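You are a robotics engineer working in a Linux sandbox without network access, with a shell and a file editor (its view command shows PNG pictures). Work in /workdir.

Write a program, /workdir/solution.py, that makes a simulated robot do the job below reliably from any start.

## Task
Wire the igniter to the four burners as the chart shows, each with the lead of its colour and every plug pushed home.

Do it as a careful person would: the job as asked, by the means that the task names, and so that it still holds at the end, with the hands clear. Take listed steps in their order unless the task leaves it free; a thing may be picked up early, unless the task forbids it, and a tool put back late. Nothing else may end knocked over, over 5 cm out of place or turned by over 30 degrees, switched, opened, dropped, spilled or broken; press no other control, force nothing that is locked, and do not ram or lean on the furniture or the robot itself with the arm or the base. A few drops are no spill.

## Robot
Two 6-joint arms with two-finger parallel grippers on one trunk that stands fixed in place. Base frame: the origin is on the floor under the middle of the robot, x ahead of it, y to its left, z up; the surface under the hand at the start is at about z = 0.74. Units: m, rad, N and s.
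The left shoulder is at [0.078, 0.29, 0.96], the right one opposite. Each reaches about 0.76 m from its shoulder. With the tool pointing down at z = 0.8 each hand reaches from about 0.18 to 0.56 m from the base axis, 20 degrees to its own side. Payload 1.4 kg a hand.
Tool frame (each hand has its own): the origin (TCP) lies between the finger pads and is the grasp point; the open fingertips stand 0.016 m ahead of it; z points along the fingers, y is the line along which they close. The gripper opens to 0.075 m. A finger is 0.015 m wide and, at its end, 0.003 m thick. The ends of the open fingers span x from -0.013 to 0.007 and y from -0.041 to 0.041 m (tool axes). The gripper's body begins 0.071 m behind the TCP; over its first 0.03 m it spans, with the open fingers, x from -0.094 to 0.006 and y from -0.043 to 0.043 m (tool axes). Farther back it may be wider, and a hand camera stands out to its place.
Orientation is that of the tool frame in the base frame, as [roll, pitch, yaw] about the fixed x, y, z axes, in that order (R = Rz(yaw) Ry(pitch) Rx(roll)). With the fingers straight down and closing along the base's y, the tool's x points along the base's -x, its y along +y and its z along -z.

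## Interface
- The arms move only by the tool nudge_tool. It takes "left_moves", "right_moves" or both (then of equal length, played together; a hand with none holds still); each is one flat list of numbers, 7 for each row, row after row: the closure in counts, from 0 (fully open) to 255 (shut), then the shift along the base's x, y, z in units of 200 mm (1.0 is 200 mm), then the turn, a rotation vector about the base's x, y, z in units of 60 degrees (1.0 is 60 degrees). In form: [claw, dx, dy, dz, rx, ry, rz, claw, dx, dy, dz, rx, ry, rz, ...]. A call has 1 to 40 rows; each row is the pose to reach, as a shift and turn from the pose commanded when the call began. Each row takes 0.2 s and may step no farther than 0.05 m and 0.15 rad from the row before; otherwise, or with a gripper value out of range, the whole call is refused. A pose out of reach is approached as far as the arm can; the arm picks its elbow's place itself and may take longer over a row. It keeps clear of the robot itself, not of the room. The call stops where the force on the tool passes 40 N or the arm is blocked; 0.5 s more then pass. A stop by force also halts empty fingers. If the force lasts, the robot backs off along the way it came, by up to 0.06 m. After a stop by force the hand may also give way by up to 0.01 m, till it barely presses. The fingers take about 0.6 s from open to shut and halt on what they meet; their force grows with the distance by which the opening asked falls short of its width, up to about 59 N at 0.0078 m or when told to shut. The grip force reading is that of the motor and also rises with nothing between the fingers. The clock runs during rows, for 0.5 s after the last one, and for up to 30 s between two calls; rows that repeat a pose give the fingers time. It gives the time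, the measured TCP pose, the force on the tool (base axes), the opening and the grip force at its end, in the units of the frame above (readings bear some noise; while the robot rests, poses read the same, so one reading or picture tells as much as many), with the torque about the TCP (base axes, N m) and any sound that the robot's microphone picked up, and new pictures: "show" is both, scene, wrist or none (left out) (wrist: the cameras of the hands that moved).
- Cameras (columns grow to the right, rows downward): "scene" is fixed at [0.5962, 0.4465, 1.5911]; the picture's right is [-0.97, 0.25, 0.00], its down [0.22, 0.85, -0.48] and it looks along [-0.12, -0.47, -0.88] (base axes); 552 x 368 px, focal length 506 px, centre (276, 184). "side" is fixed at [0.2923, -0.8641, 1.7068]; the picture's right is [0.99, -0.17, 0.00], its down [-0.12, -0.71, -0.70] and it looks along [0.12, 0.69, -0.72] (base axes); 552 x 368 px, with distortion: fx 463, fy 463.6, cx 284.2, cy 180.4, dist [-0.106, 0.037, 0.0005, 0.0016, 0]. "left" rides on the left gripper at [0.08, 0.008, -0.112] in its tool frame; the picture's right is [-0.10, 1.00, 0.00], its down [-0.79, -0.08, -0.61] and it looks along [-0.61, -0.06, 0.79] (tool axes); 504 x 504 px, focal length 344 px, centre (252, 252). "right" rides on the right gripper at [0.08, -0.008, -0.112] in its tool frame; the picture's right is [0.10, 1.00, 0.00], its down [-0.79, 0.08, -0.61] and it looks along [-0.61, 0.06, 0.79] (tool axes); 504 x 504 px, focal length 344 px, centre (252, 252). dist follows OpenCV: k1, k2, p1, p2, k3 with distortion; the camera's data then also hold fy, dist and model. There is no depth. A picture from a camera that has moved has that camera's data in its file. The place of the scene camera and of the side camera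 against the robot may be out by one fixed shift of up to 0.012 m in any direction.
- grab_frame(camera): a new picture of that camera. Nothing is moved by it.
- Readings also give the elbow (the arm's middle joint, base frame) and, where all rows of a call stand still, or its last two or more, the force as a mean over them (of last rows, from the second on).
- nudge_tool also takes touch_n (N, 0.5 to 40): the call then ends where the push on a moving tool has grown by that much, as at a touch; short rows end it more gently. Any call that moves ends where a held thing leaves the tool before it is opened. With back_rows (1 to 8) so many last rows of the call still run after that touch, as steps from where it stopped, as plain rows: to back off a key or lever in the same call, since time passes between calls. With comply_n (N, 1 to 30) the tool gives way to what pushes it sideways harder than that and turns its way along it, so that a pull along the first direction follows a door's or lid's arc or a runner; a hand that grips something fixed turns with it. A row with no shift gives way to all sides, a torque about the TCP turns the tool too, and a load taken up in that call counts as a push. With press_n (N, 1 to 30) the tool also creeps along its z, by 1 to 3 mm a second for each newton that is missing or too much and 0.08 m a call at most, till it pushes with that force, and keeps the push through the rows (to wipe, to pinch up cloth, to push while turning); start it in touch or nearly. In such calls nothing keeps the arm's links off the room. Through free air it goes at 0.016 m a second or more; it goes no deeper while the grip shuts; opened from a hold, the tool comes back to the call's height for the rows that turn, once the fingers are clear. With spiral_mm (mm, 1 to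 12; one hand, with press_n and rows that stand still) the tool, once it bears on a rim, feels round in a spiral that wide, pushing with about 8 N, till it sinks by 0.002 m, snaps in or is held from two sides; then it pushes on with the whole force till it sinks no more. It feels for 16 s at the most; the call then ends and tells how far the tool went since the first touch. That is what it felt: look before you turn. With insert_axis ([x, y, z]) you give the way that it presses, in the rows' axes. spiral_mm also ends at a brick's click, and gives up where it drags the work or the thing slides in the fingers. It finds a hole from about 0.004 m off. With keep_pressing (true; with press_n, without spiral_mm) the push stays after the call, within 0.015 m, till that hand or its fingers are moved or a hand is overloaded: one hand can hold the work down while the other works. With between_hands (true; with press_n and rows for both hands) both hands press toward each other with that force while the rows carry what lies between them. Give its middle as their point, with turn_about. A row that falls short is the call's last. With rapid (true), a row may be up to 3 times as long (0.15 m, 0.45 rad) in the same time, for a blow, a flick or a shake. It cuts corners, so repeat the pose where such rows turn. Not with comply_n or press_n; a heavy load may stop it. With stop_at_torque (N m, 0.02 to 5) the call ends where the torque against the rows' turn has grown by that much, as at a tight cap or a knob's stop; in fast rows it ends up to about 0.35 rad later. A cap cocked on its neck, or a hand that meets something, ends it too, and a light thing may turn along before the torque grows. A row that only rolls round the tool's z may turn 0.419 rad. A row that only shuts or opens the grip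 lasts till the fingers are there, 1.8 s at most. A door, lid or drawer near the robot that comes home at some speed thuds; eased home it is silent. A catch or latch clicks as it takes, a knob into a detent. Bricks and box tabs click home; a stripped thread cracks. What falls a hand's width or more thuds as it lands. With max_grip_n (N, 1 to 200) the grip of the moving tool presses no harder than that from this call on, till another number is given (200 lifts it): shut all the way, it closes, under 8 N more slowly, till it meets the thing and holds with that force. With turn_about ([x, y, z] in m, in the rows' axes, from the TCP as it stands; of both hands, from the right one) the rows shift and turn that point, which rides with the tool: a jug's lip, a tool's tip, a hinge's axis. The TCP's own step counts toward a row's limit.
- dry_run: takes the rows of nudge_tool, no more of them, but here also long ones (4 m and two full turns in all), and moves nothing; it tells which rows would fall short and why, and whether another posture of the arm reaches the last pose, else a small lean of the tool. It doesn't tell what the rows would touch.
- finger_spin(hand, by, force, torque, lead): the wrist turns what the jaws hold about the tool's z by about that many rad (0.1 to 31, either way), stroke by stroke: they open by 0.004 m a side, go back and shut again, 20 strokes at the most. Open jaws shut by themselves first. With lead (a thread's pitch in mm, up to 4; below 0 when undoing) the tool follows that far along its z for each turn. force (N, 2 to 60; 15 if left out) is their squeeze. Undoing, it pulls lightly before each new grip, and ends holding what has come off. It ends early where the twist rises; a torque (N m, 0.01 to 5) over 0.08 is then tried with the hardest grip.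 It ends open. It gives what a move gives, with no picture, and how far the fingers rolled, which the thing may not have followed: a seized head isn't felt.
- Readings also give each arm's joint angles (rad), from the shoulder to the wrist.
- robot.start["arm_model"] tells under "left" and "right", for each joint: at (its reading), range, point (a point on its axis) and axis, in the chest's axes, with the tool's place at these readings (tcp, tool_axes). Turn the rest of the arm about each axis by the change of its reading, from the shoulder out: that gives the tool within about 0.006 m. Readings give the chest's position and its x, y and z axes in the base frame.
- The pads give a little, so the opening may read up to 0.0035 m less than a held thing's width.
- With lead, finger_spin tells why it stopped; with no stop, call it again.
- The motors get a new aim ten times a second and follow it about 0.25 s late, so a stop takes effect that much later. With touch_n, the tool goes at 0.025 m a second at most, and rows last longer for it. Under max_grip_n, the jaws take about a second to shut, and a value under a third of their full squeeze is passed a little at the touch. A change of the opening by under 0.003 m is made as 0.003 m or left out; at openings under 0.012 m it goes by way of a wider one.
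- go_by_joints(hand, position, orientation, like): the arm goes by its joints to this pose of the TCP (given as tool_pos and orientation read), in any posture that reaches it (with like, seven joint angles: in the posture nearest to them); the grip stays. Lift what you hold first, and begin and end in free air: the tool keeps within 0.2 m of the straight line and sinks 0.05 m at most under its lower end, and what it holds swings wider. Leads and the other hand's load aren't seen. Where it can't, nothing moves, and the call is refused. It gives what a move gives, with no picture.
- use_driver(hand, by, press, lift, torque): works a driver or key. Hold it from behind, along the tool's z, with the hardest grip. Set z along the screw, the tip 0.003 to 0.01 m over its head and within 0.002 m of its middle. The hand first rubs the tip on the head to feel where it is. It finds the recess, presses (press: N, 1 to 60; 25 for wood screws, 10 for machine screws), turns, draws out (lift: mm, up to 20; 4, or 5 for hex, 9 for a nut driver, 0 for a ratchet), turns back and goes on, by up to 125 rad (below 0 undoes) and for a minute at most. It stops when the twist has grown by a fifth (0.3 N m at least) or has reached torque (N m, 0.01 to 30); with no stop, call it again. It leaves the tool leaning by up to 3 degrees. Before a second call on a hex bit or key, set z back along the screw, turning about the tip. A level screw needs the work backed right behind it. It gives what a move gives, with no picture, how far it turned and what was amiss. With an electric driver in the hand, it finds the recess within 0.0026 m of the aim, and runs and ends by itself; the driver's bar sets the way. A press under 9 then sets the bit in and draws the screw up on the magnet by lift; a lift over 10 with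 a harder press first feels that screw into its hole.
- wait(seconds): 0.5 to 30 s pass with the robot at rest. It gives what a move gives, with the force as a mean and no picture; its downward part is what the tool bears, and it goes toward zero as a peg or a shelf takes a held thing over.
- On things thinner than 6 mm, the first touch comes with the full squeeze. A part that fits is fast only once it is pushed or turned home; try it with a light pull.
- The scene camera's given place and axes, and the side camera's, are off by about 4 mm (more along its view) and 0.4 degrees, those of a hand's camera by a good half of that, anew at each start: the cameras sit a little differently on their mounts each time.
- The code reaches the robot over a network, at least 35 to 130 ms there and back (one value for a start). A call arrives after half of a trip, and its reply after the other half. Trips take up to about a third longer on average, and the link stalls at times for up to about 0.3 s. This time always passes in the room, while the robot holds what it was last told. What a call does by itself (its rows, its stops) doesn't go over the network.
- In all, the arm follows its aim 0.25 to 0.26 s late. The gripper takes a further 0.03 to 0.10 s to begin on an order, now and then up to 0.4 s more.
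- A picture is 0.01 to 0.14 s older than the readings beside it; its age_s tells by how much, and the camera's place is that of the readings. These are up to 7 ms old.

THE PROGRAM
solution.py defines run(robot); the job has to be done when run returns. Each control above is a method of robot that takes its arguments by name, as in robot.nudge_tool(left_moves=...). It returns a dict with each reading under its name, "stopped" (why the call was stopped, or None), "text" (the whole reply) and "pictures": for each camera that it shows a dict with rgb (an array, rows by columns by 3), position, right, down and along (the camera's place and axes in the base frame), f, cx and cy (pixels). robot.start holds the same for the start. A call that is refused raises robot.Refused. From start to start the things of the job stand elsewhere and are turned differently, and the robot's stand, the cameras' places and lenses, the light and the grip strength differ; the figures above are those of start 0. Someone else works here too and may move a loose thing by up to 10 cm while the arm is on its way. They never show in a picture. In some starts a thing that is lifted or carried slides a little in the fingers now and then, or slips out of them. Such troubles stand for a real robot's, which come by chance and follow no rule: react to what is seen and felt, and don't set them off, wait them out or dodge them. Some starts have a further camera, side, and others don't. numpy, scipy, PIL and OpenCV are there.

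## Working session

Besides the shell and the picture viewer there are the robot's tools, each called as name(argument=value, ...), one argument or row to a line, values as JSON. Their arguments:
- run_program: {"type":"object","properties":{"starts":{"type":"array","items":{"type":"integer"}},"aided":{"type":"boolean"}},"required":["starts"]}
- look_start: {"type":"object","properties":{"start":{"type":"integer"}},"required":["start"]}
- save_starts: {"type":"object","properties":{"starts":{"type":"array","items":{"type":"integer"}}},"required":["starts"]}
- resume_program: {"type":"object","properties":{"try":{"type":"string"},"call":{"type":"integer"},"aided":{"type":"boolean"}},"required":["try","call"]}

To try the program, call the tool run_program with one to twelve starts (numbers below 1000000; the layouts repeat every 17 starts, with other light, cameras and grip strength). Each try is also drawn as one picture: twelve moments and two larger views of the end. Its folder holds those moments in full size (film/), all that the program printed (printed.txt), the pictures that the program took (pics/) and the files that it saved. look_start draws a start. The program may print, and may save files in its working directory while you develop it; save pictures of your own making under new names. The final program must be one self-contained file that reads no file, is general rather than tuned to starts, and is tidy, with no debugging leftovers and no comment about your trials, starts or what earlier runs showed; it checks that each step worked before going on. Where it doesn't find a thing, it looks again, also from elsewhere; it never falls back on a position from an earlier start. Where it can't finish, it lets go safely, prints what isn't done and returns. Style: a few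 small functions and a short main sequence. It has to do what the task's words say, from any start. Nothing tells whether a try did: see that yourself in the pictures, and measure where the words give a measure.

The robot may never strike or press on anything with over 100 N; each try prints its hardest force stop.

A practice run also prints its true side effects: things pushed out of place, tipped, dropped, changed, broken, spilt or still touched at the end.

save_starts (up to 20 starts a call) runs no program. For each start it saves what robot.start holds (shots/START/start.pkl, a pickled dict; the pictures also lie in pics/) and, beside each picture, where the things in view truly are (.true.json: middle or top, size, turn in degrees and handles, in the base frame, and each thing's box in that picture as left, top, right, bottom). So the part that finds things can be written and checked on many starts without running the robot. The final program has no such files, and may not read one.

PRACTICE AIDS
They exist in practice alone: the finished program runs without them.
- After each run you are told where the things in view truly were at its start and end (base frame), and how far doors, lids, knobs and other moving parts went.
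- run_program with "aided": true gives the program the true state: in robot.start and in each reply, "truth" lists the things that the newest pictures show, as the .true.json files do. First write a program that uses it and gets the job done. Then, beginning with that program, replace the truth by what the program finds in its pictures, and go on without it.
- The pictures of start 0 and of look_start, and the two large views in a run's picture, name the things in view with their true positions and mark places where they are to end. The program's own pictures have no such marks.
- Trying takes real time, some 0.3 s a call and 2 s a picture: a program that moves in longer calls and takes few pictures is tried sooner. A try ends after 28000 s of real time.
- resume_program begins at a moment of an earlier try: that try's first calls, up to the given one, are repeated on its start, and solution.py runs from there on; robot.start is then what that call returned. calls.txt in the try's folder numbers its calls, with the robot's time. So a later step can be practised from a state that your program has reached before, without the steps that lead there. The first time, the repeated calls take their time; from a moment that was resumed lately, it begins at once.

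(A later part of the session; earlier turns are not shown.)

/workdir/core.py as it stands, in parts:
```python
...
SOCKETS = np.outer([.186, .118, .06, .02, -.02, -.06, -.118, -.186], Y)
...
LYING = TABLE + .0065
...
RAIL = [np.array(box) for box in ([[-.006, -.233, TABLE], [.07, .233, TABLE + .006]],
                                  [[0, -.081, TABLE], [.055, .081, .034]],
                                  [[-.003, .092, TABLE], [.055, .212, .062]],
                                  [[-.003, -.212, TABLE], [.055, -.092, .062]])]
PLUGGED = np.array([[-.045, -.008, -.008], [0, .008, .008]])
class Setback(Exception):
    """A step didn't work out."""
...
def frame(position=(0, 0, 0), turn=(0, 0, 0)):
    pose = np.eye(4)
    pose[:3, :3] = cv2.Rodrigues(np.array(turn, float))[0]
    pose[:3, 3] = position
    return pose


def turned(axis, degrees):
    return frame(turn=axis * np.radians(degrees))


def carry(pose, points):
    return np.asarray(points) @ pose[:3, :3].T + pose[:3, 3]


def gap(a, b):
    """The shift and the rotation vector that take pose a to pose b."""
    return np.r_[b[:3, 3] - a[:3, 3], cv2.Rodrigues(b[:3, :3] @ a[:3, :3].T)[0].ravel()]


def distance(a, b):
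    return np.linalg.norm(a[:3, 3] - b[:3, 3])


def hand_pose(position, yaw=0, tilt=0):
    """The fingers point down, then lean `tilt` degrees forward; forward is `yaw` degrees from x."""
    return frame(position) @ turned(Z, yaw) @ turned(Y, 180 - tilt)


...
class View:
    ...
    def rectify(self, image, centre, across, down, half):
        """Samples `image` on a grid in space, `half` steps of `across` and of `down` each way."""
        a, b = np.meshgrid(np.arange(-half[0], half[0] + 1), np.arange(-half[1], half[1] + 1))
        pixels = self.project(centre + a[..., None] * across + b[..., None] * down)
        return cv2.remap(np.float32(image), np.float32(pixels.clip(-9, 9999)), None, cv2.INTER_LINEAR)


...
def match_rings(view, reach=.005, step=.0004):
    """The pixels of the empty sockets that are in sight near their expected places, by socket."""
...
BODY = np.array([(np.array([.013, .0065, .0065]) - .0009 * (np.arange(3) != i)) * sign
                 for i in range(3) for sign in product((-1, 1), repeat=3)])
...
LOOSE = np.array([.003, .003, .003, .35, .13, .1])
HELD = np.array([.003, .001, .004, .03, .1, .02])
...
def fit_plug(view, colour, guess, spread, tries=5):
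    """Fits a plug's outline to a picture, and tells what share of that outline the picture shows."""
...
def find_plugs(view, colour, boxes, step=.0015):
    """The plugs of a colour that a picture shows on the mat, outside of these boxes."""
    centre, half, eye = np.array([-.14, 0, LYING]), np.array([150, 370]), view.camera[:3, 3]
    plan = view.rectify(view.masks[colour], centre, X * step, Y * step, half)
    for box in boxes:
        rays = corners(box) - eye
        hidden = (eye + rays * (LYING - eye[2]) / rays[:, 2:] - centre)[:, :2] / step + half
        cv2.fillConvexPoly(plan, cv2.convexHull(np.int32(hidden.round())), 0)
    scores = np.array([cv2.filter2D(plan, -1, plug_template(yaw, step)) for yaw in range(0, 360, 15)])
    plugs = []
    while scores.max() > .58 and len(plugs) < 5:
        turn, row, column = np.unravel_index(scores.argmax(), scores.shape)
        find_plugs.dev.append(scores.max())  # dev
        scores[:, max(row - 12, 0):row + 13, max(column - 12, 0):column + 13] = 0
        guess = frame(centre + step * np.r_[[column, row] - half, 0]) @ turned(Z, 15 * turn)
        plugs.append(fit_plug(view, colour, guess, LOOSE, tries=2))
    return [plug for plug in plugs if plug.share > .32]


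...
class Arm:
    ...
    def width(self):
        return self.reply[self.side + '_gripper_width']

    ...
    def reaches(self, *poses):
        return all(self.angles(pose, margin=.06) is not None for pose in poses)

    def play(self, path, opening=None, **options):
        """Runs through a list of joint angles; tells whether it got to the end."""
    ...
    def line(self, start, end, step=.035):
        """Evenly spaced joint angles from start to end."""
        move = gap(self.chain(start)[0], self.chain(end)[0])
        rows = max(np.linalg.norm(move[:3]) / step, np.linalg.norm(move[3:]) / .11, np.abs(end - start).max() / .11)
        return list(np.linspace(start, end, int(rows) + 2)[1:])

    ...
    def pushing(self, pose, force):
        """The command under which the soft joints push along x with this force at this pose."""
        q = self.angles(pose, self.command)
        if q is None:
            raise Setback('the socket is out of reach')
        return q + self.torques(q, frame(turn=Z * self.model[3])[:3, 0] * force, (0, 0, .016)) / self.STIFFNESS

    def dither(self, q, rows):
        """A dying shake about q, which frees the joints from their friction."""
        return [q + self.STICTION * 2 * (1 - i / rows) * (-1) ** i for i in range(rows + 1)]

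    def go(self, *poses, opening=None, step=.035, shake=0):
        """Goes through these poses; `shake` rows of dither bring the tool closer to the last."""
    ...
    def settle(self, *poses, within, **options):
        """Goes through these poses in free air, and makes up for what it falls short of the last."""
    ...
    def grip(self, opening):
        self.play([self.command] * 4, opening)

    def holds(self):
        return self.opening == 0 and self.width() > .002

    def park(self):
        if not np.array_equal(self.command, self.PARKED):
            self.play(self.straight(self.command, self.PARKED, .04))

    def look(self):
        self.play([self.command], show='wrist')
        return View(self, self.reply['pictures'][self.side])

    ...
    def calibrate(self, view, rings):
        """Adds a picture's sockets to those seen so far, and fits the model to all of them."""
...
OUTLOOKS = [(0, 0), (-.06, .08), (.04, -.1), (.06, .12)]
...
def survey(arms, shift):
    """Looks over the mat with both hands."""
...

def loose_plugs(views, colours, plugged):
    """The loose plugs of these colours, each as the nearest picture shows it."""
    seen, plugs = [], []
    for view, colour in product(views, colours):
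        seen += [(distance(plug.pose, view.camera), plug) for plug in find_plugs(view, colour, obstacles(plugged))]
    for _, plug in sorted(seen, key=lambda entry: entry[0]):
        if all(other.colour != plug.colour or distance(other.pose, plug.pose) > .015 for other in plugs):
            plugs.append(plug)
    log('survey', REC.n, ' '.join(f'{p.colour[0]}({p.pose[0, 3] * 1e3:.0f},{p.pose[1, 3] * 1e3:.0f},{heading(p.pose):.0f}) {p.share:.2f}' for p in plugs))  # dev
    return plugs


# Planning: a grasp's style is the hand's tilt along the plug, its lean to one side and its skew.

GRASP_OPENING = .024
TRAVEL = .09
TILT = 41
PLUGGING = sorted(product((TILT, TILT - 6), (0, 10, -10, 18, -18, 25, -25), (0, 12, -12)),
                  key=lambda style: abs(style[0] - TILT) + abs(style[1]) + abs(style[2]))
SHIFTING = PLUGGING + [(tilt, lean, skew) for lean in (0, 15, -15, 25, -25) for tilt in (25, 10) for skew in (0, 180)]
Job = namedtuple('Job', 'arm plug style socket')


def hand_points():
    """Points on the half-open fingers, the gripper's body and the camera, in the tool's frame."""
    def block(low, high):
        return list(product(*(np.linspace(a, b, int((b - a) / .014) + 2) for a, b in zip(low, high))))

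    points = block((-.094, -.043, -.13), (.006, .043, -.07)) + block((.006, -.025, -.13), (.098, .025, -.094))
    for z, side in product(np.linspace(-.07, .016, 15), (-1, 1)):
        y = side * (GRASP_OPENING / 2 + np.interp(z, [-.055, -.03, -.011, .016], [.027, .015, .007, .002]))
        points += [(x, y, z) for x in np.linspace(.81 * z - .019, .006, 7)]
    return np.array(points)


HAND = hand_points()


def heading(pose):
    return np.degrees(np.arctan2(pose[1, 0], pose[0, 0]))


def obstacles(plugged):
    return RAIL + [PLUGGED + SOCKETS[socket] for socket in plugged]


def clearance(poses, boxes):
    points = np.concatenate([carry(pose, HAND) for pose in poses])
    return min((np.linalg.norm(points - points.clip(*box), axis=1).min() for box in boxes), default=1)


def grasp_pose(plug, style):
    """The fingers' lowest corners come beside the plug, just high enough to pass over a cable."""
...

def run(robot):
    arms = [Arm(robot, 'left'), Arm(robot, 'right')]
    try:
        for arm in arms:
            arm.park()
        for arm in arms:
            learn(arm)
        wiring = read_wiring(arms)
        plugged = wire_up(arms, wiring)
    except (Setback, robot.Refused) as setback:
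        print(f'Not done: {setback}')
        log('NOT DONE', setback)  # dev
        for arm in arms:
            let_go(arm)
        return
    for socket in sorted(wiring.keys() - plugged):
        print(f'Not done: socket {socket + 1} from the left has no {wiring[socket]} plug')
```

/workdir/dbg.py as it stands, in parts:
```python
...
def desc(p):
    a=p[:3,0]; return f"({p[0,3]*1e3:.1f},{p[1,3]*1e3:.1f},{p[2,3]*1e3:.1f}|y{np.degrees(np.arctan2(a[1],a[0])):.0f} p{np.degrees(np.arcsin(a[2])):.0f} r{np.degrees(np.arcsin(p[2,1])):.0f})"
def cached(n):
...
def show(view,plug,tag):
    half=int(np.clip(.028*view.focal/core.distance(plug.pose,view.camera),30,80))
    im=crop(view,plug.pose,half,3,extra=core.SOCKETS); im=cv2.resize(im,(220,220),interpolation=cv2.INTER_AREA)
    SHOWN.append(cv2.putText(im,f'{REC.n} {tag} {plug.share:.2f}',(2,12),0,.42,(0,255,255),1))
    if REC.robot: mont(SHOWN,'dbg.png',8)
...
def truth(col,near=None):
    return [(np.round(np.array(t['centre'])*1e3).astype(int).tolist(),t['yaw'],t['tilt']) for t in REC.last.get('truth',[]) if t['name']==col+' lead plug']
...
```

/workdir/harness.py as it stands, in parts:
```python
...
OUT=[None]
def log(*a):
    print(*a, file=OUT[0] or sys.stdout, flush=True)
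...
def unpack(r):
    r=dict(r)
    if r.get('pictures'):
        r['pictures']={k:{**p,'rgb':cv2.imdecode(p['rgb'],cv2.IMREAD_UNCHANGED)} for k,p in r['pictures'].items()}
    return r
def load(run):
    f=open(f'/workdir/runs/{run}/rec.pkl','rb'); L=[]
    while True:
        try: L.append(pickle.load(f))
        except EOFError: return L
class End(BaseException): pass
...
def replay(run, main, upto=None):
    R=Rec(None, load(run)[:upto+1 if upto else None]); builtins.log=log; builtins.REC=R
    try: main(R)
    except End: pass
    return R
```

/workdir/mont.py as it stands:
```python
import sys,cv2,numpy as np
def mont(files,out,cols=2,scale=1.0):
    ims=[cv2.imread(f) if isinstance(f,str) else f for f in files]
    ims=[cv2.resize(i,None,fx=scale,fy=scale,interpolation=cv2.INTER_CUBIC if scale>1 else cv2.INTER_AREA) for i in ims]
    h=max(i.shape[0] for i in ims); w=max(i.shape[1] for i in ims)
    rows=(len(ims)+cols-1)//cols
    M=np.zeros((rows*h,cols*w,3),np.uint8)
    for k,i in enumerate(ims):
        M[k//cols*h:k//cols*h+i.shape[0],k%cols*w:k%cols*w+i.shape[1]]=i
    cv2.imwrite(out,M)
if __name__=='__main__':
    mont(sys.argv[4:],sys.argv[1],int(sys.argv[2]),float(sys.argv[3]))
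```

View /workdir/v/c.png

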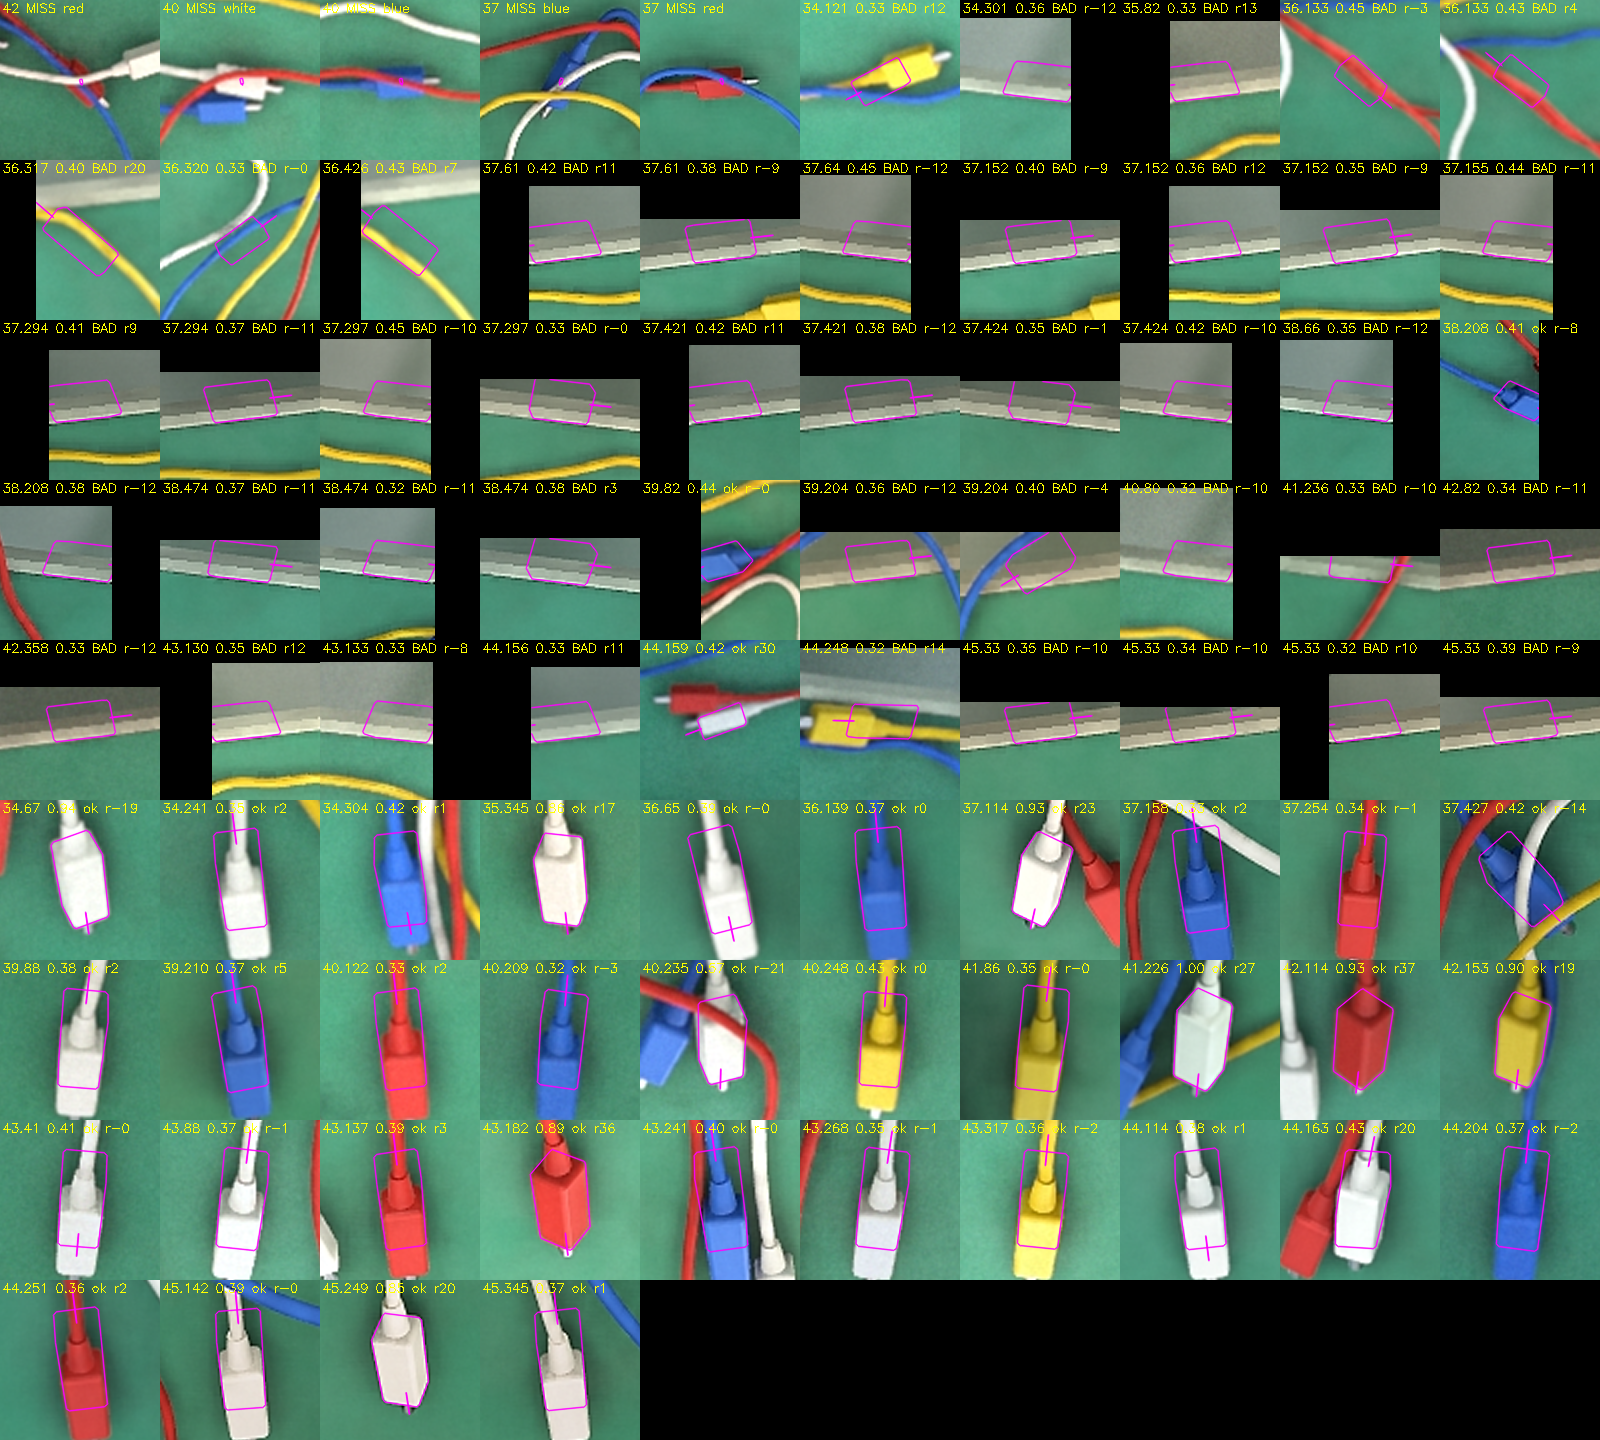

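```bash
cd /workdir && python - <<'E'
s=open('part1.py').read()
s=s.replace("plug.share > .32","plug.share > .47")
open('part1.py','w').write(s)
s=open('part3.py').read()
head=s[:s.index('# Planning:')]
new='''# Planning: a grasp's style is the hand's tilt along the plug, its lean to one side and its skew.

GRASP_OPENING = .024
TRAVEL = .09
TILT = 41
PLUGGING = list(product((TILT, TILT - 6), (0, 10, -10, 18, -18, 25, -25), (0, 12, -12)))
SHIFTING = PLUGGING + list(product((25, 10), (0, 15, -15, 25, -25), (0, 180)))
# What a grasp has to reckon with: the fixed things, the other loose plugs and the jobs that failed.
Scene = namedtuple('Scene', 'fixed plugs failures')
Job = namedtuple('Job', 'arm plug style socket')


def hand_points():
    """Points on the half-open fingers, the gripper's body and the camera, in the tool's frame."""
    def block(low, high):
        return list(product(*(np.linspace(a, b, int((b - a) / .014) + 2) for a, b in zip(low, high))))

    points = block((-.094, -.043, -.13), (.006, .043, -.07)) + block((.006, -.025, -.13), (.098, .025, -.094))
    for z, side in product(np.linspace(-.07, .016, 15), (-1, 1)):
        y = side * (GRASP_OPENING / 2 + np.interp(z, [-.055, -.03, -.011, .016], [.027, .015, .007, .002]))
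        points += [(x, y, z) for x in np.linspace(.81 * z - .019, .006, 7)]
    return np.array(points)


HAND = hand_points()


def heading(pose):
    return np.degrees(np.arctan2(pose[1, 0], pose[0, 0]))


def same(plug, other, within=.018):
    return plug.colour == other.colour and distance(plug.pose, other.pose) < within


def obstacles(plugged):
    return RAIL + [PLUGGED + SOCKETS[socket] for socket in plugged]


def clearance(poses, boxes):
    points = np.concatenate([carry(pose, HAND) for pose in poses])
    return min((np.linalg.norm(points - points.clip(*box), axis=1).min() for box in boxes), default=1)


def grasp_pose(plug, style):
    """The fingers' lowest corners come beside the plug, just high enough to pass over a cable."""
    tilt, lean, skew = style
    droop = np.clip(-np.degrees(plug[2, 0]), 0, 20) * (skew != 180)
    corner = frame(plug[:3, 3]) @ turned(Z, heading(plug) + skew) @ frame([-.005 * tilt / TILT, 0, -.003])
    return corner @ turned(X, lean) @ hand_pose((0, 0, 0), 0, tilt - droop) @ frame([-.006, 0, -.016])


def usual_hold(style):
    """Where a plug comes to sit in the tool's frame, once the fingers have squared it."""
    tilt, lean, skew = style
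    return np.linalg.inv(frame(Z * abs(lean) * 1e-4) @ grasp_pose(np.eye(4), (tilt, 0, 180 * (skew == 180))))


def backed(pose, length):
    return pose @ frame(-Z * length)


def raised(pose):
    return frame(Z * max(TRAVEL - pose[2, 3], 0)) @ pose


def approach(plug, style):
    """The way in to a plug: overhead, down, along the fingers."""
    grasp = grasp_pose(plug, style)
    return [raised(backed(grasp, .05) @ turned(Y, 10)), backed(grasp, .05), backed(grasp, .025), grasp]


def fits(plug, style, boxes):
    way = approach(plug, style)
    return clearance(way + [frame(Z * .03) @ way[1]], boxes) > .003


def at_socket(socket, hold, offset):
    """The hand's pose with the plug at this offset from home."""
    return frame(SOCKETS[socket] + offset - X * .013) @ np.linalg.inv(hold)


def awkwardness(plug, style, scene):
    """Counts against a grasp: slant, missing the plug's faces, other plugs, and having failed before."""
    tilt, lean, skew = style
    grasp = grasp_pose(plug.pose, style)
    askew = np.degrees(np.arccos(min(np.abs(grasp[:3, 1] @ plug.pose[:3, 1:3]).max(), 1)))
    others = [np.percentile(carry(other.pose, BODY), [0, 100], axis=0) for other in scene.plugs if not same(plug, other)]
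    failed = sum(same(plug, job.plug) and abs(job.style[1] - lean) < 9 for job in scene.failures)
    return TILT - tilt + abs(lean) + abs(skew) + 3 * max(askew - 20, 0) + 40 * (clearance([grasp], others) < .001) + 15 * failed


def find_job(arms, plug, socket, scene):
    """The plainest grasp that an arm can carry through to this socket, or with None to move the plug."""
    styles = [style for style in (SHIFTING if socket is None else PLUGGING) if fits(plug.pose, style, scene.fixed)]
    styles.sort(key=lambda style: awkwardness(plug, style, scene))
    for style, arm in product(styles, sorted(arms, key=lambda arm: arm.outward * plug.pose[1, 0])):
        ending = [] if socket is None else [at_socket(socket, usual_hold(style), offset) for offset in (X * .01, [-.04, 0, .075])]
        if arm.reaches(*approach(plug.pose, style)[::-1], *ending):
            return Job(arm, plug, style, socket)
    return None


def plan(arms, wanted, scene):
    """The next thing to do: plug in a plug that bars no other, or else move one to a better place."""
    def free(plug, boxes):
        return any(fits(plug.pose, style, boxes) for style in PLUGGING)

    plugs = sorted(scene.plugs, key=lambda plug: (sum(same(plug, job.plug, .03) for job in scene.failures), -plug.pose[0, 3]))
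    for plug in plugs:
        others = [other for other in plugs if other is not plug and free(other, scene.fixed)]
        sockets = sorted((socket for socket in wanted if wanted[socket] == plug.colour), key=lambda socket: socket * plug.pose[1, 0])
        jobs = [job for socket in sockets if (job := find_job(arms, plug, socket, scene))]
        for job in jobs:
            if all(free(other, scene.fixed + obstacles([job.socket])) for other in others):
                return job
        if not jobs and (job := find_job(arms, plug, None, scene)):
            return job
    return next(filter(None, (find_job(arms, plug, None, scene) for plug in plugs)), None)


def clear_spot(arm, plug, hold, scene, views):
    """A pose on bare mat, near this plug and off the rail, where it can be put down and taken again."""
    def bare(spot):
        return max(view.rectify(view.masks['mat'], spot[:3, 3], spot[:3, 0] * .002, spot[:3, 1] * .002, (14, 10)).mean() for view in views)

    spots = [frame([x, y, LYING]) @ turned(Z, yaw) for x in (-.085, -.11, -.135, -.16)
             for y in np.arange(-.27, .28, .03) for yaw in (0, 30, -30, 60, -60, 85, -85)]
    spots.sort(key=lambda spot: distance(spot, plug) + .03 * np.linalg.norm(gap(spot, plug)[3:]) + .6 * (1 - bare(spot)))
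    for spot in spots:
        hand = spot @ np.linalg.inv(hold)
        if (fits(spot, PLUGGING[0], obstacles(range(8))) and clearance([hand], scene.fixed) > .005
                and arm.reaches(hand, raised(hand), *approach(spot, PLUGGING[0]))):
            return spot
    raise Setback('there is no place to put the plug')


# Handling

def look_again(job, scene):
    """Looks at the plug from overhead, and fits the job to how it lies now."""
    job.arm.settle(approach(job.plug.pose, job.style)[0], within=.004, opening=GRASP_OPENING)
    view = job.arm.look()
    for plug in find_plugs(view, job.plug.colour, []):
        if same(plug, job.plug) and (fitted := find_job([job.arm], plug, job.socket, scene)):
            log('  above', desc(plug.pose), round(plug.share, 2), fitted.style); show(view, plug, 'above')  # dev
            return fitted
    show(view, job.plug, 'LOST')  # dev
    raise Setback('the plug is no longer there')


def take(arm, plug, style):
    """Closes in on a plug by sight, grips it and lifts it."""
    arm.go(*approach(plug.pose, style)[:3], step=.025, shake=6)
    view = arm.look()
    plug = fit_plug(view, plug.colour, plug.pose, LOOSE)
    log('  near', desc(plug.pose), round(plug.share, 2)); show(view, plug, 'near')  # dev
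    if plug.share < .24:
        raise Setback('the plug is no longer there')
    way = approach(plug.pose, style)
    arm.go(way[-1], step=.012, shake=8)
    log('  off', (gap(way[-1], arm.pose()) * 1e3).round(1))  # dev
    arm.grip(0)
    log('  width', arm.width())  # dev
    if not .0095 < arm.width() < .0138:
        show(arm.look(), plug, 'WIDTH')  # dev
        arm.grip(GRASP_OPENING)
        raise Setback('the fingers did not close on the plug alone')
    arm.go(way[1], raised(way[1]), step=.025)


def measure_hold(arm, colour, usual):
    """Where the plug sits in the tool's frame. The sockets in the picture refine the arm's model."""
    view = arm.look()
    arm.calibrate(view, match_rings(view))
    hand = arm.pose(view.q)
    plug = fit_plug(view, colour, hand @ usual, HELD)
    log('  hold', REC.n, desc(np.linalg.inv(hand @ usual) @ plug.pose), round(plug.share, 2), 'w', arm.width(), truth(colour)); show(view, plug, 'hold')  # dev
    if not arm.holds() or plug.share < .3:
        raise Setback('the plug is not in the fingers')
    return np.linalg.inv(hand) @ plug.pose


def enter(arm, socket, hold, aside):
    """Sets the pin on the socket's mouth without force, and then lets a light push draw it in."""
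    arm.settle(at_socket(socket, hold, aside - X * .015), within=.002)
    log('  aimed', desc(frame(-SOCKETS[socket]) @ arm.pose() @ hold))  # dev
    for depth in (-.008, -.003):
        arm.go(at_socket(socket, hold, aside + X * depth), shake=8)
    light = arm.pushing(at_socket(socket, hold, aside - X * .004), 4)
    arm.play(arm.line(arm.command, light, .005) + arm.dither(light, 4))
    log('  light', round((arm.pose() @ hold)[0, 3] * 1e3 + 13, 1), desc(frame(-SOCKETS[socket]) @ arm.pose() @ hold), arm.reply[arm.side + '_wrist_force'])  # dev


def push_home(arm, socket, hold):
    """Pushes, listens for the snap and tries the plug with a light pull; tells whether it is fast."""
    home, snapped = at_socket(socket, hold, 0), False
    for force in (20, 24, 28):
        hard, rest, pull = (arm.pushing(home, push) for push in (force, 0, -4))
        arm.play(arm.line(arm.command, hard, .015) + arm.line(hard, rest, .02))
        snapped = snapped or 'snap' in (arm.reply.get('heard') or '')
        log('  hard', force, round(gap(home, arm.pose())[0] * 1e3, 1), arm.reply.get('heard'), arm.reply[arm.side + '_wrist_force'])  # dev
        arm.play(arm.line(arm.command, pull, .015) + arm.dither(pull, 4))
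        depth = gap(home, arm.pose())[0]
        log('  pull', round(depth * 1e3, 1), arm.reply.get('heard'), arm.reply[arm.side + '_wrist_force'])  # dev
        if arm.holds() and depth > (-.008 if snapped else -.001):
            arm.play(arm.line(arm.command, arm.pushing(home, 2)))
            return True
        if depth < -.013:
            break
    return False


def plug_in(arm, colour, usual, socket):
    arm.go(raised(at_socket(socket, usual, [-.04, .03 * arm.outward, 0])))
    for side, aside in ((arm.outward, 0), (-arm.outward, -.002), (arm.outward, .002)):
        arm.go(at_socket(socket, usual, [-.04, .03 * side, .035]))
        hold = measure_hold(arm, colour, usual)
        arm.settle(at_socket(socket, hold, [-.025, 0, .015]), at_socket(socket, hold, X * -.02), within=.002)
        hold = measure_hold(arm, colour, usual)
        enter(arm, socket, hold, Z * aside)
        if push_home(arm, socket, hold):
            return
        arm.go(at_socket(socket, hold, X * -.04), step=.015)
    raise Setback('the plug does not go home')


def put_down(arm, hold, spot):
    hand = frame(Z * .002) @ spot @ np.linalg.inv(hold)
    arm.go(raised(arm.pose(arm.command)), raised(hand))
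    arm.go(hand, step=.02, shake=4)


def let_go(arm):
    """Opens the fingers a little, draws them off along themselves and parks the arm."""
    arm.grip(GRASP_OPENING)
    pose = arm.pose()
    if pose[2, 3] < TRAVEL - .02:
        for way in ([backed(pose, .04), raised(backed(pose, .04))], [raised(pose)], [frame(Z * .04) @ pose]):
            if arm.reaches(*way):
                with suppress(Setback):
                    arm.go(*way, step=.025)
                break
    arm.park()


def carry_out(job, scene, views):
    """Plugs a plug in, or else puts it down in a clear spot; tells whether it is plugged in."""
    log('JOB', job.arm.side, job.plug.colour, desc(job.plug.pose), job.style, job.socket)  # dev
    try:
        job = look_again(job, scene)
        take(job.arm, job.plug, job.style)
        if job.socket is not None:
            plug_in(job.arm, job.plug.colour, usual_hold(job.style), job.socket)
            return True
    except Setback as setback:
        print(f'{job.plug.colour} plug: {setback}')
        log('SETBACK', setback)  # dev
    if job.arm.holds():
        with suppress(Setback):
            hold = usual_hold(job.style)
            put_down(job.arm, hold, clear_spot(job.arm, job.plug.pose, hold, scene, views))
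    return False


def wire_up(arms, wiring):
    """Plugs in one plug after another, each after a fresh look. Gives the sockets that are done."""
    plugged, failures, idle = set(), [], 0
    while len(failures) < 7 and idle < len(OUTLOOKS):
        views = survey(arms, OUTLOOKS[idle])
        if plugged & {socket for view in views for socket in match_rings(view)}: log('REVOKED', plugged, [list(match_rings(view)) for view in views])  # dev
        plugged -= {socket for view in views for socket in match_rings(view)}
        wanted = {socket: colour for socket, colour in wiring.items() if socket not in plugged}
        if not wanted:
            break
        scene = Scene(obstacles(plugged), loose_plugs(views, list(wanted.values()), obstacles(plugged)), failures)
        job = plan(arms, wanted, scene)
        idle = 0 if job else idle + 1
        if job:
            if carry_out(job, scene, views):
                plugged.add(job.socket)
            else:
                failures.append(job)
            let_go(job.arm)
    return plugged


'''
tail=s[s.index('def run(robot'):]
old=head[head.index('def loose_plugs'):]
head=head.replace(old,'''def loose_plugs(views, colours, boxes):
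    """A loose plug for each entry in this list of colours, as far as the pictures show them."""
    plugs = []
    for colour in sorted(set(colours)):
        seen = [(distance(plug.pose, view.camera) - plug.share / 2, plug) for view in views for plug in find_plugs(view, colour, boxes)]
        for _, plug in sorted(seen, key=lambda entry: entry[0]):
            if not any(same(plug, other) for other in plugs) and [other.colour for other in plugs].count(colour) < colours.count(colour):
                plugs.append(plug)
    log('survey', REC.n, ' '.join(f'{p.colour[0]}({p.pose[0, 3] * 1e3:.0f},{p.pose[1, 3] * 1e3:.0f},{heading(p.pose):.0f}) {p.share:.2f}' for p in plugs), 'MISSING' * (len(colours) - len(plugs)))  # dev
    return plugs


''')
open('part3.py','w').write(head+new+tail)
E
cat part1.py part2.py part3.py > core.py
cat > t3.py <<'E'
from dbg import *
from core import *
import time,sys
class REC: n=0
builtins.REC=REC
W={0:'blue',1:'red',2:'red',3:'yellow',4:'blue',5:'white',6:'white',7:'yellow'}
for n in map(int,sys.argv[1:]):
    arms=cached(n); t=time.time(); views=[a.all[-1] for a in arms]
    plugs=loose_plugs(views,list(W.values()),RAIL)
    plugged=set(); s=''
    while plugs:
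        sc=Scene(obstacles(plugged),plugs,[]); j=plan(arms,{k:c for k,c in W.items() if k not in plugged},sc)
        if not j: s+=' STUCK '+str([desc(p.pose) for p in plugs]); break
        plugs=[p for p in plugs if p is not j.plug]
        s+=f' {j.arm.side[0].upper()}{j.plug.colour[0]}{j.socket}'+('' if j.style==PLUGGING[0] else str(j.style).replace(' ',''))
        if j.socket is None:
            sp=clear_spot(j.arm,j.plug.pose,usual_hold(j.style),sc,views); plugs.append(j.plug._replace(pose=sp)); s+=desc(j.plug.pose)+'>'+desc(sp)
        else: plugged.add(j.socket)
    print(n,round(time.time()-t),s,flush=True)
E
cat > t14.py <<'E'
import harness,core,dbg,builtins,glob
class Done(BaseException): pass
def stop(*a): raise harness.End()
core.wire_up=stop
for s in (34,35,36,37,38,39,40,41,42,43,44,45):
    harness.OUT[0]=open('v/l.txt','w'); harness.replay(f'020_start{s}',core.run); harness.OUT[0].close()
    L=open('v/l.txt').read().split('\n'); print(s,[l[-9:-4] for l in L if l.startswith('chart')],[l.split('mount')[1][:22] for l in L if 'mount' in l],[L[i-1][-4:] for i,l in enumerate(L) if l.startswith('[')],flush=True)
E
export OMP_NUM_THREADS=1; python t14.py > v/1.txt 2>&1 & python t3.py 0 1 2 3 5 6 7 11 14 15; wait; cat v/1.txt; grep -h mount runs/020_start3[45]/log.txt
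```

```text
0 10  Rw5(41,-18,0) Lw6 Ry7 Lr2 Rr1 Lb0(35,0,0) Ry3 Lb4
1 14  Lw5(41,-10,-12) Lw6 Rr1(41,-10,0) Lb0 Lr2 Lb4 Ly3 Ry7
2 11  Lr2(41,25,0) Lr1(35,-10,-12) Lw6(41,10,0) Lw5(41,0,-12) Lb4 Lb0 Ly7 Ly3
3 11  Rb0(41,-18,0) Rw6(35,-10,0) Lb4(41,10,0) Rw5(41,0,12) Rr1 Rr2 Ry7(41,0,12) Ry3
5 11  Lr2(41,10,0) Rw5(41,-18,-12) Lb0 Rw6 Rr1 Lb4 Ry3 Ry7(35,-10,12)
6 16  Rw6(41,-18,-12) Lr2(41,10,0) Lr1 Lw5 Rb0 Rb4(35,0,0) Ry3 LyNone(-219.0,-129.9,-29.9|y-96 p-1 r2)>(-135.0,-120.0,-29.5|y-85 p0 r0) Ry7(35,-10,12)
7 8  Rr1(41,25,0) Ry3(35,0,0) Rb4 Rw5 Rr2 Rw6(35,0,12) Ry7 Rb0
11 11  Lb4(41,10,0) RbNone(41,-10,0)(-33.2,69.4,-30.5|y92 p-1 r-4)>(-135.0,90.0,-29.5|y85 p0 r0) Lw5 Lw6(35,0,0) Lr2 Lr1(35,0,0) Lb0(35,10,-12) Ry3
14 9  Rw6(41,10,0) Lb0 Rw5 Lr2 Rr1 Ry3 Lb4 Ry7(35,0,12)
15 10  Rr1(35,0,0) Rr2(41,-18,0) Rw6(41,10,12) Rw5(41,-10,-12) Rb4 Ry3 Rb0 Ry7(35,-10,12)
34 ['0.737'] [' [ 0.9358  0.2365 -0.0', ' [ 1.2618  1.1094 -0.6'] ['0.12', '0.10']
35 ['.8200'] [' [ 2.1043 -1.6049 -5.3', ' [ 3.3132  2.5436 -2.8'] ['0.16', '0.13']
36 ['0.876'] [' [-1.8032 -0.5335  2.3', ' [-1.9029  0.691   0.7'] ['0.17', '0.17']
37 ['0.924'] [' [-3.6726 -1.237   7.0', ' [ 5.2451  0.3826 -3.7'] ['0.17', '0.14']
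38 ['0.929'] [' [ 0.0834  0.366  -1.4', ' [-0.3141 -2.2747 -0.3'] ['0.11', '0.07']
39 ['0.888'] [' [-0.196  -1.528   0.0', ' [-0.5469  1.3704  0.0'] ['0.14', '0.10']
40 ['.8213'] [' [-0.2294 -0.3106 -1.1', ' [ 3.5914  4.0861 -1.5'] ['0.10', '0.13']
41 ['0.906'] [' [ 1.6854 -0.4926  0.6', ' [-2.4047  1.9083  0.6'] ['0.11', '0.13']
42 ['.1952', '0.517', '.8771'] [' [ 0.7318 -0.9724 -0.5', ' [0.1902 0.4359 0.2719'] ['0.22', '0.13']
43 ['.9371'] [' [-3.5567 -0.0995 -1.0', ' [ 3.849  -1.5965  0.2'] ['0.14', '0.10']
44 [' 0.83'] [' [-1.237   1.7612 -2.0', ' [-0.8978  0.2179  2.5'] ['0.10', '0.12']
45 ['0.966'] [' [-0.5861  0.9424  0.5', ' [-3.4617  1.4148  2.5'] ['0.19', '0.33']
left mount [ 0.9358  0.2365 -0.0778] [ 0.   0.2 -0.  -0.2]
right mount [ 1.2618  1.1094 -0.6358] [ 0.  -0.1 -0.   0.1]
left mount [ 2.1043 -1.6049 -5.344 ] [-0.  -0.2  0.   0.2]
right mount [ 3.2377  2.5908 -2.7631] [ 0. -0. -0.  0.]
```

```bash
cd /workdir && grep -h ^chart runs/020_*/log.txt | awk '{print $2,$3,$4,$NF}' | tr '\n' ';'; python - <<'E'
import harness,cv2
from mont import mont
ims=[]
for s in (42,34):
    L=harness.load(f'020_start{s}')
    n=[i for i,x in enumerate(L[:40]) if x[2].get('pictures')]
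    print(n)
    for i in n[15:17 if s==42 else 16]: ims.append(list(harness.unpack(L[i][2])['pictures'].values())[0]['rgb'][::-1,::-1,::-1].copy())
mont(ims,'v/a.png',3)
E
```

```text
27 0 left 0.7438575;27 0 left 0.80718493;27 0 left 0.8928191;27 0 left 0.89357954;27 0 left 0.9333062;27 0 left 0.88810074;27 0 left 0.7881197;27 0 left 0.888669;27 0 left 0.18052077;27 0 right 0.55947614;27 0.08 left 0.8751478;27 0 left 0.95228124;27 0 left 0.8752696;27 0 left 0.96152;[0, 3, 5, 7, 9, 11, 13, 15, 17, 19, 21, 23, 25, 27, 29, 32, 35, 38]
[0, 3, 5, 7, 9, 11, 13, 15, 17, 19, 21, 23, 25, 27, 29, 32, 35, 38]
```

View /workdir/v/a.png

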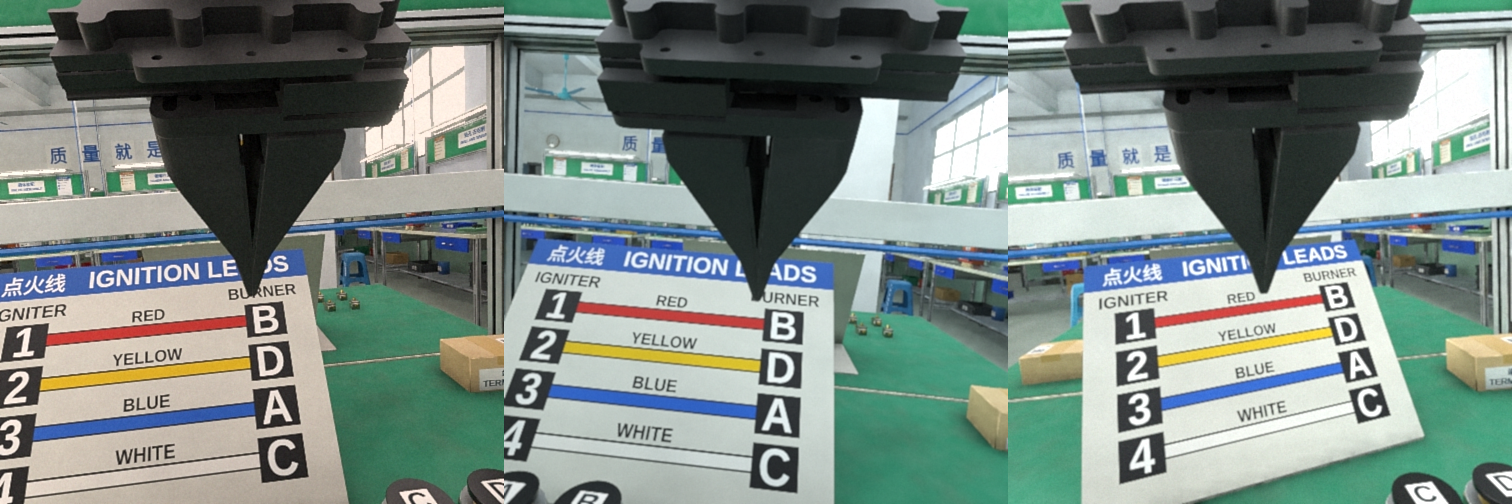

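```bash
cd /workdir && cat > stub.py <<'E'
import sys; sys.path.insert(0, '/workdir')
import harness, core, dbg
def run(robot): harness.run(robot, core.run)
E
cp stub.py solution.py; cp core.py old/core_022.py
```

```text
(no output)
```

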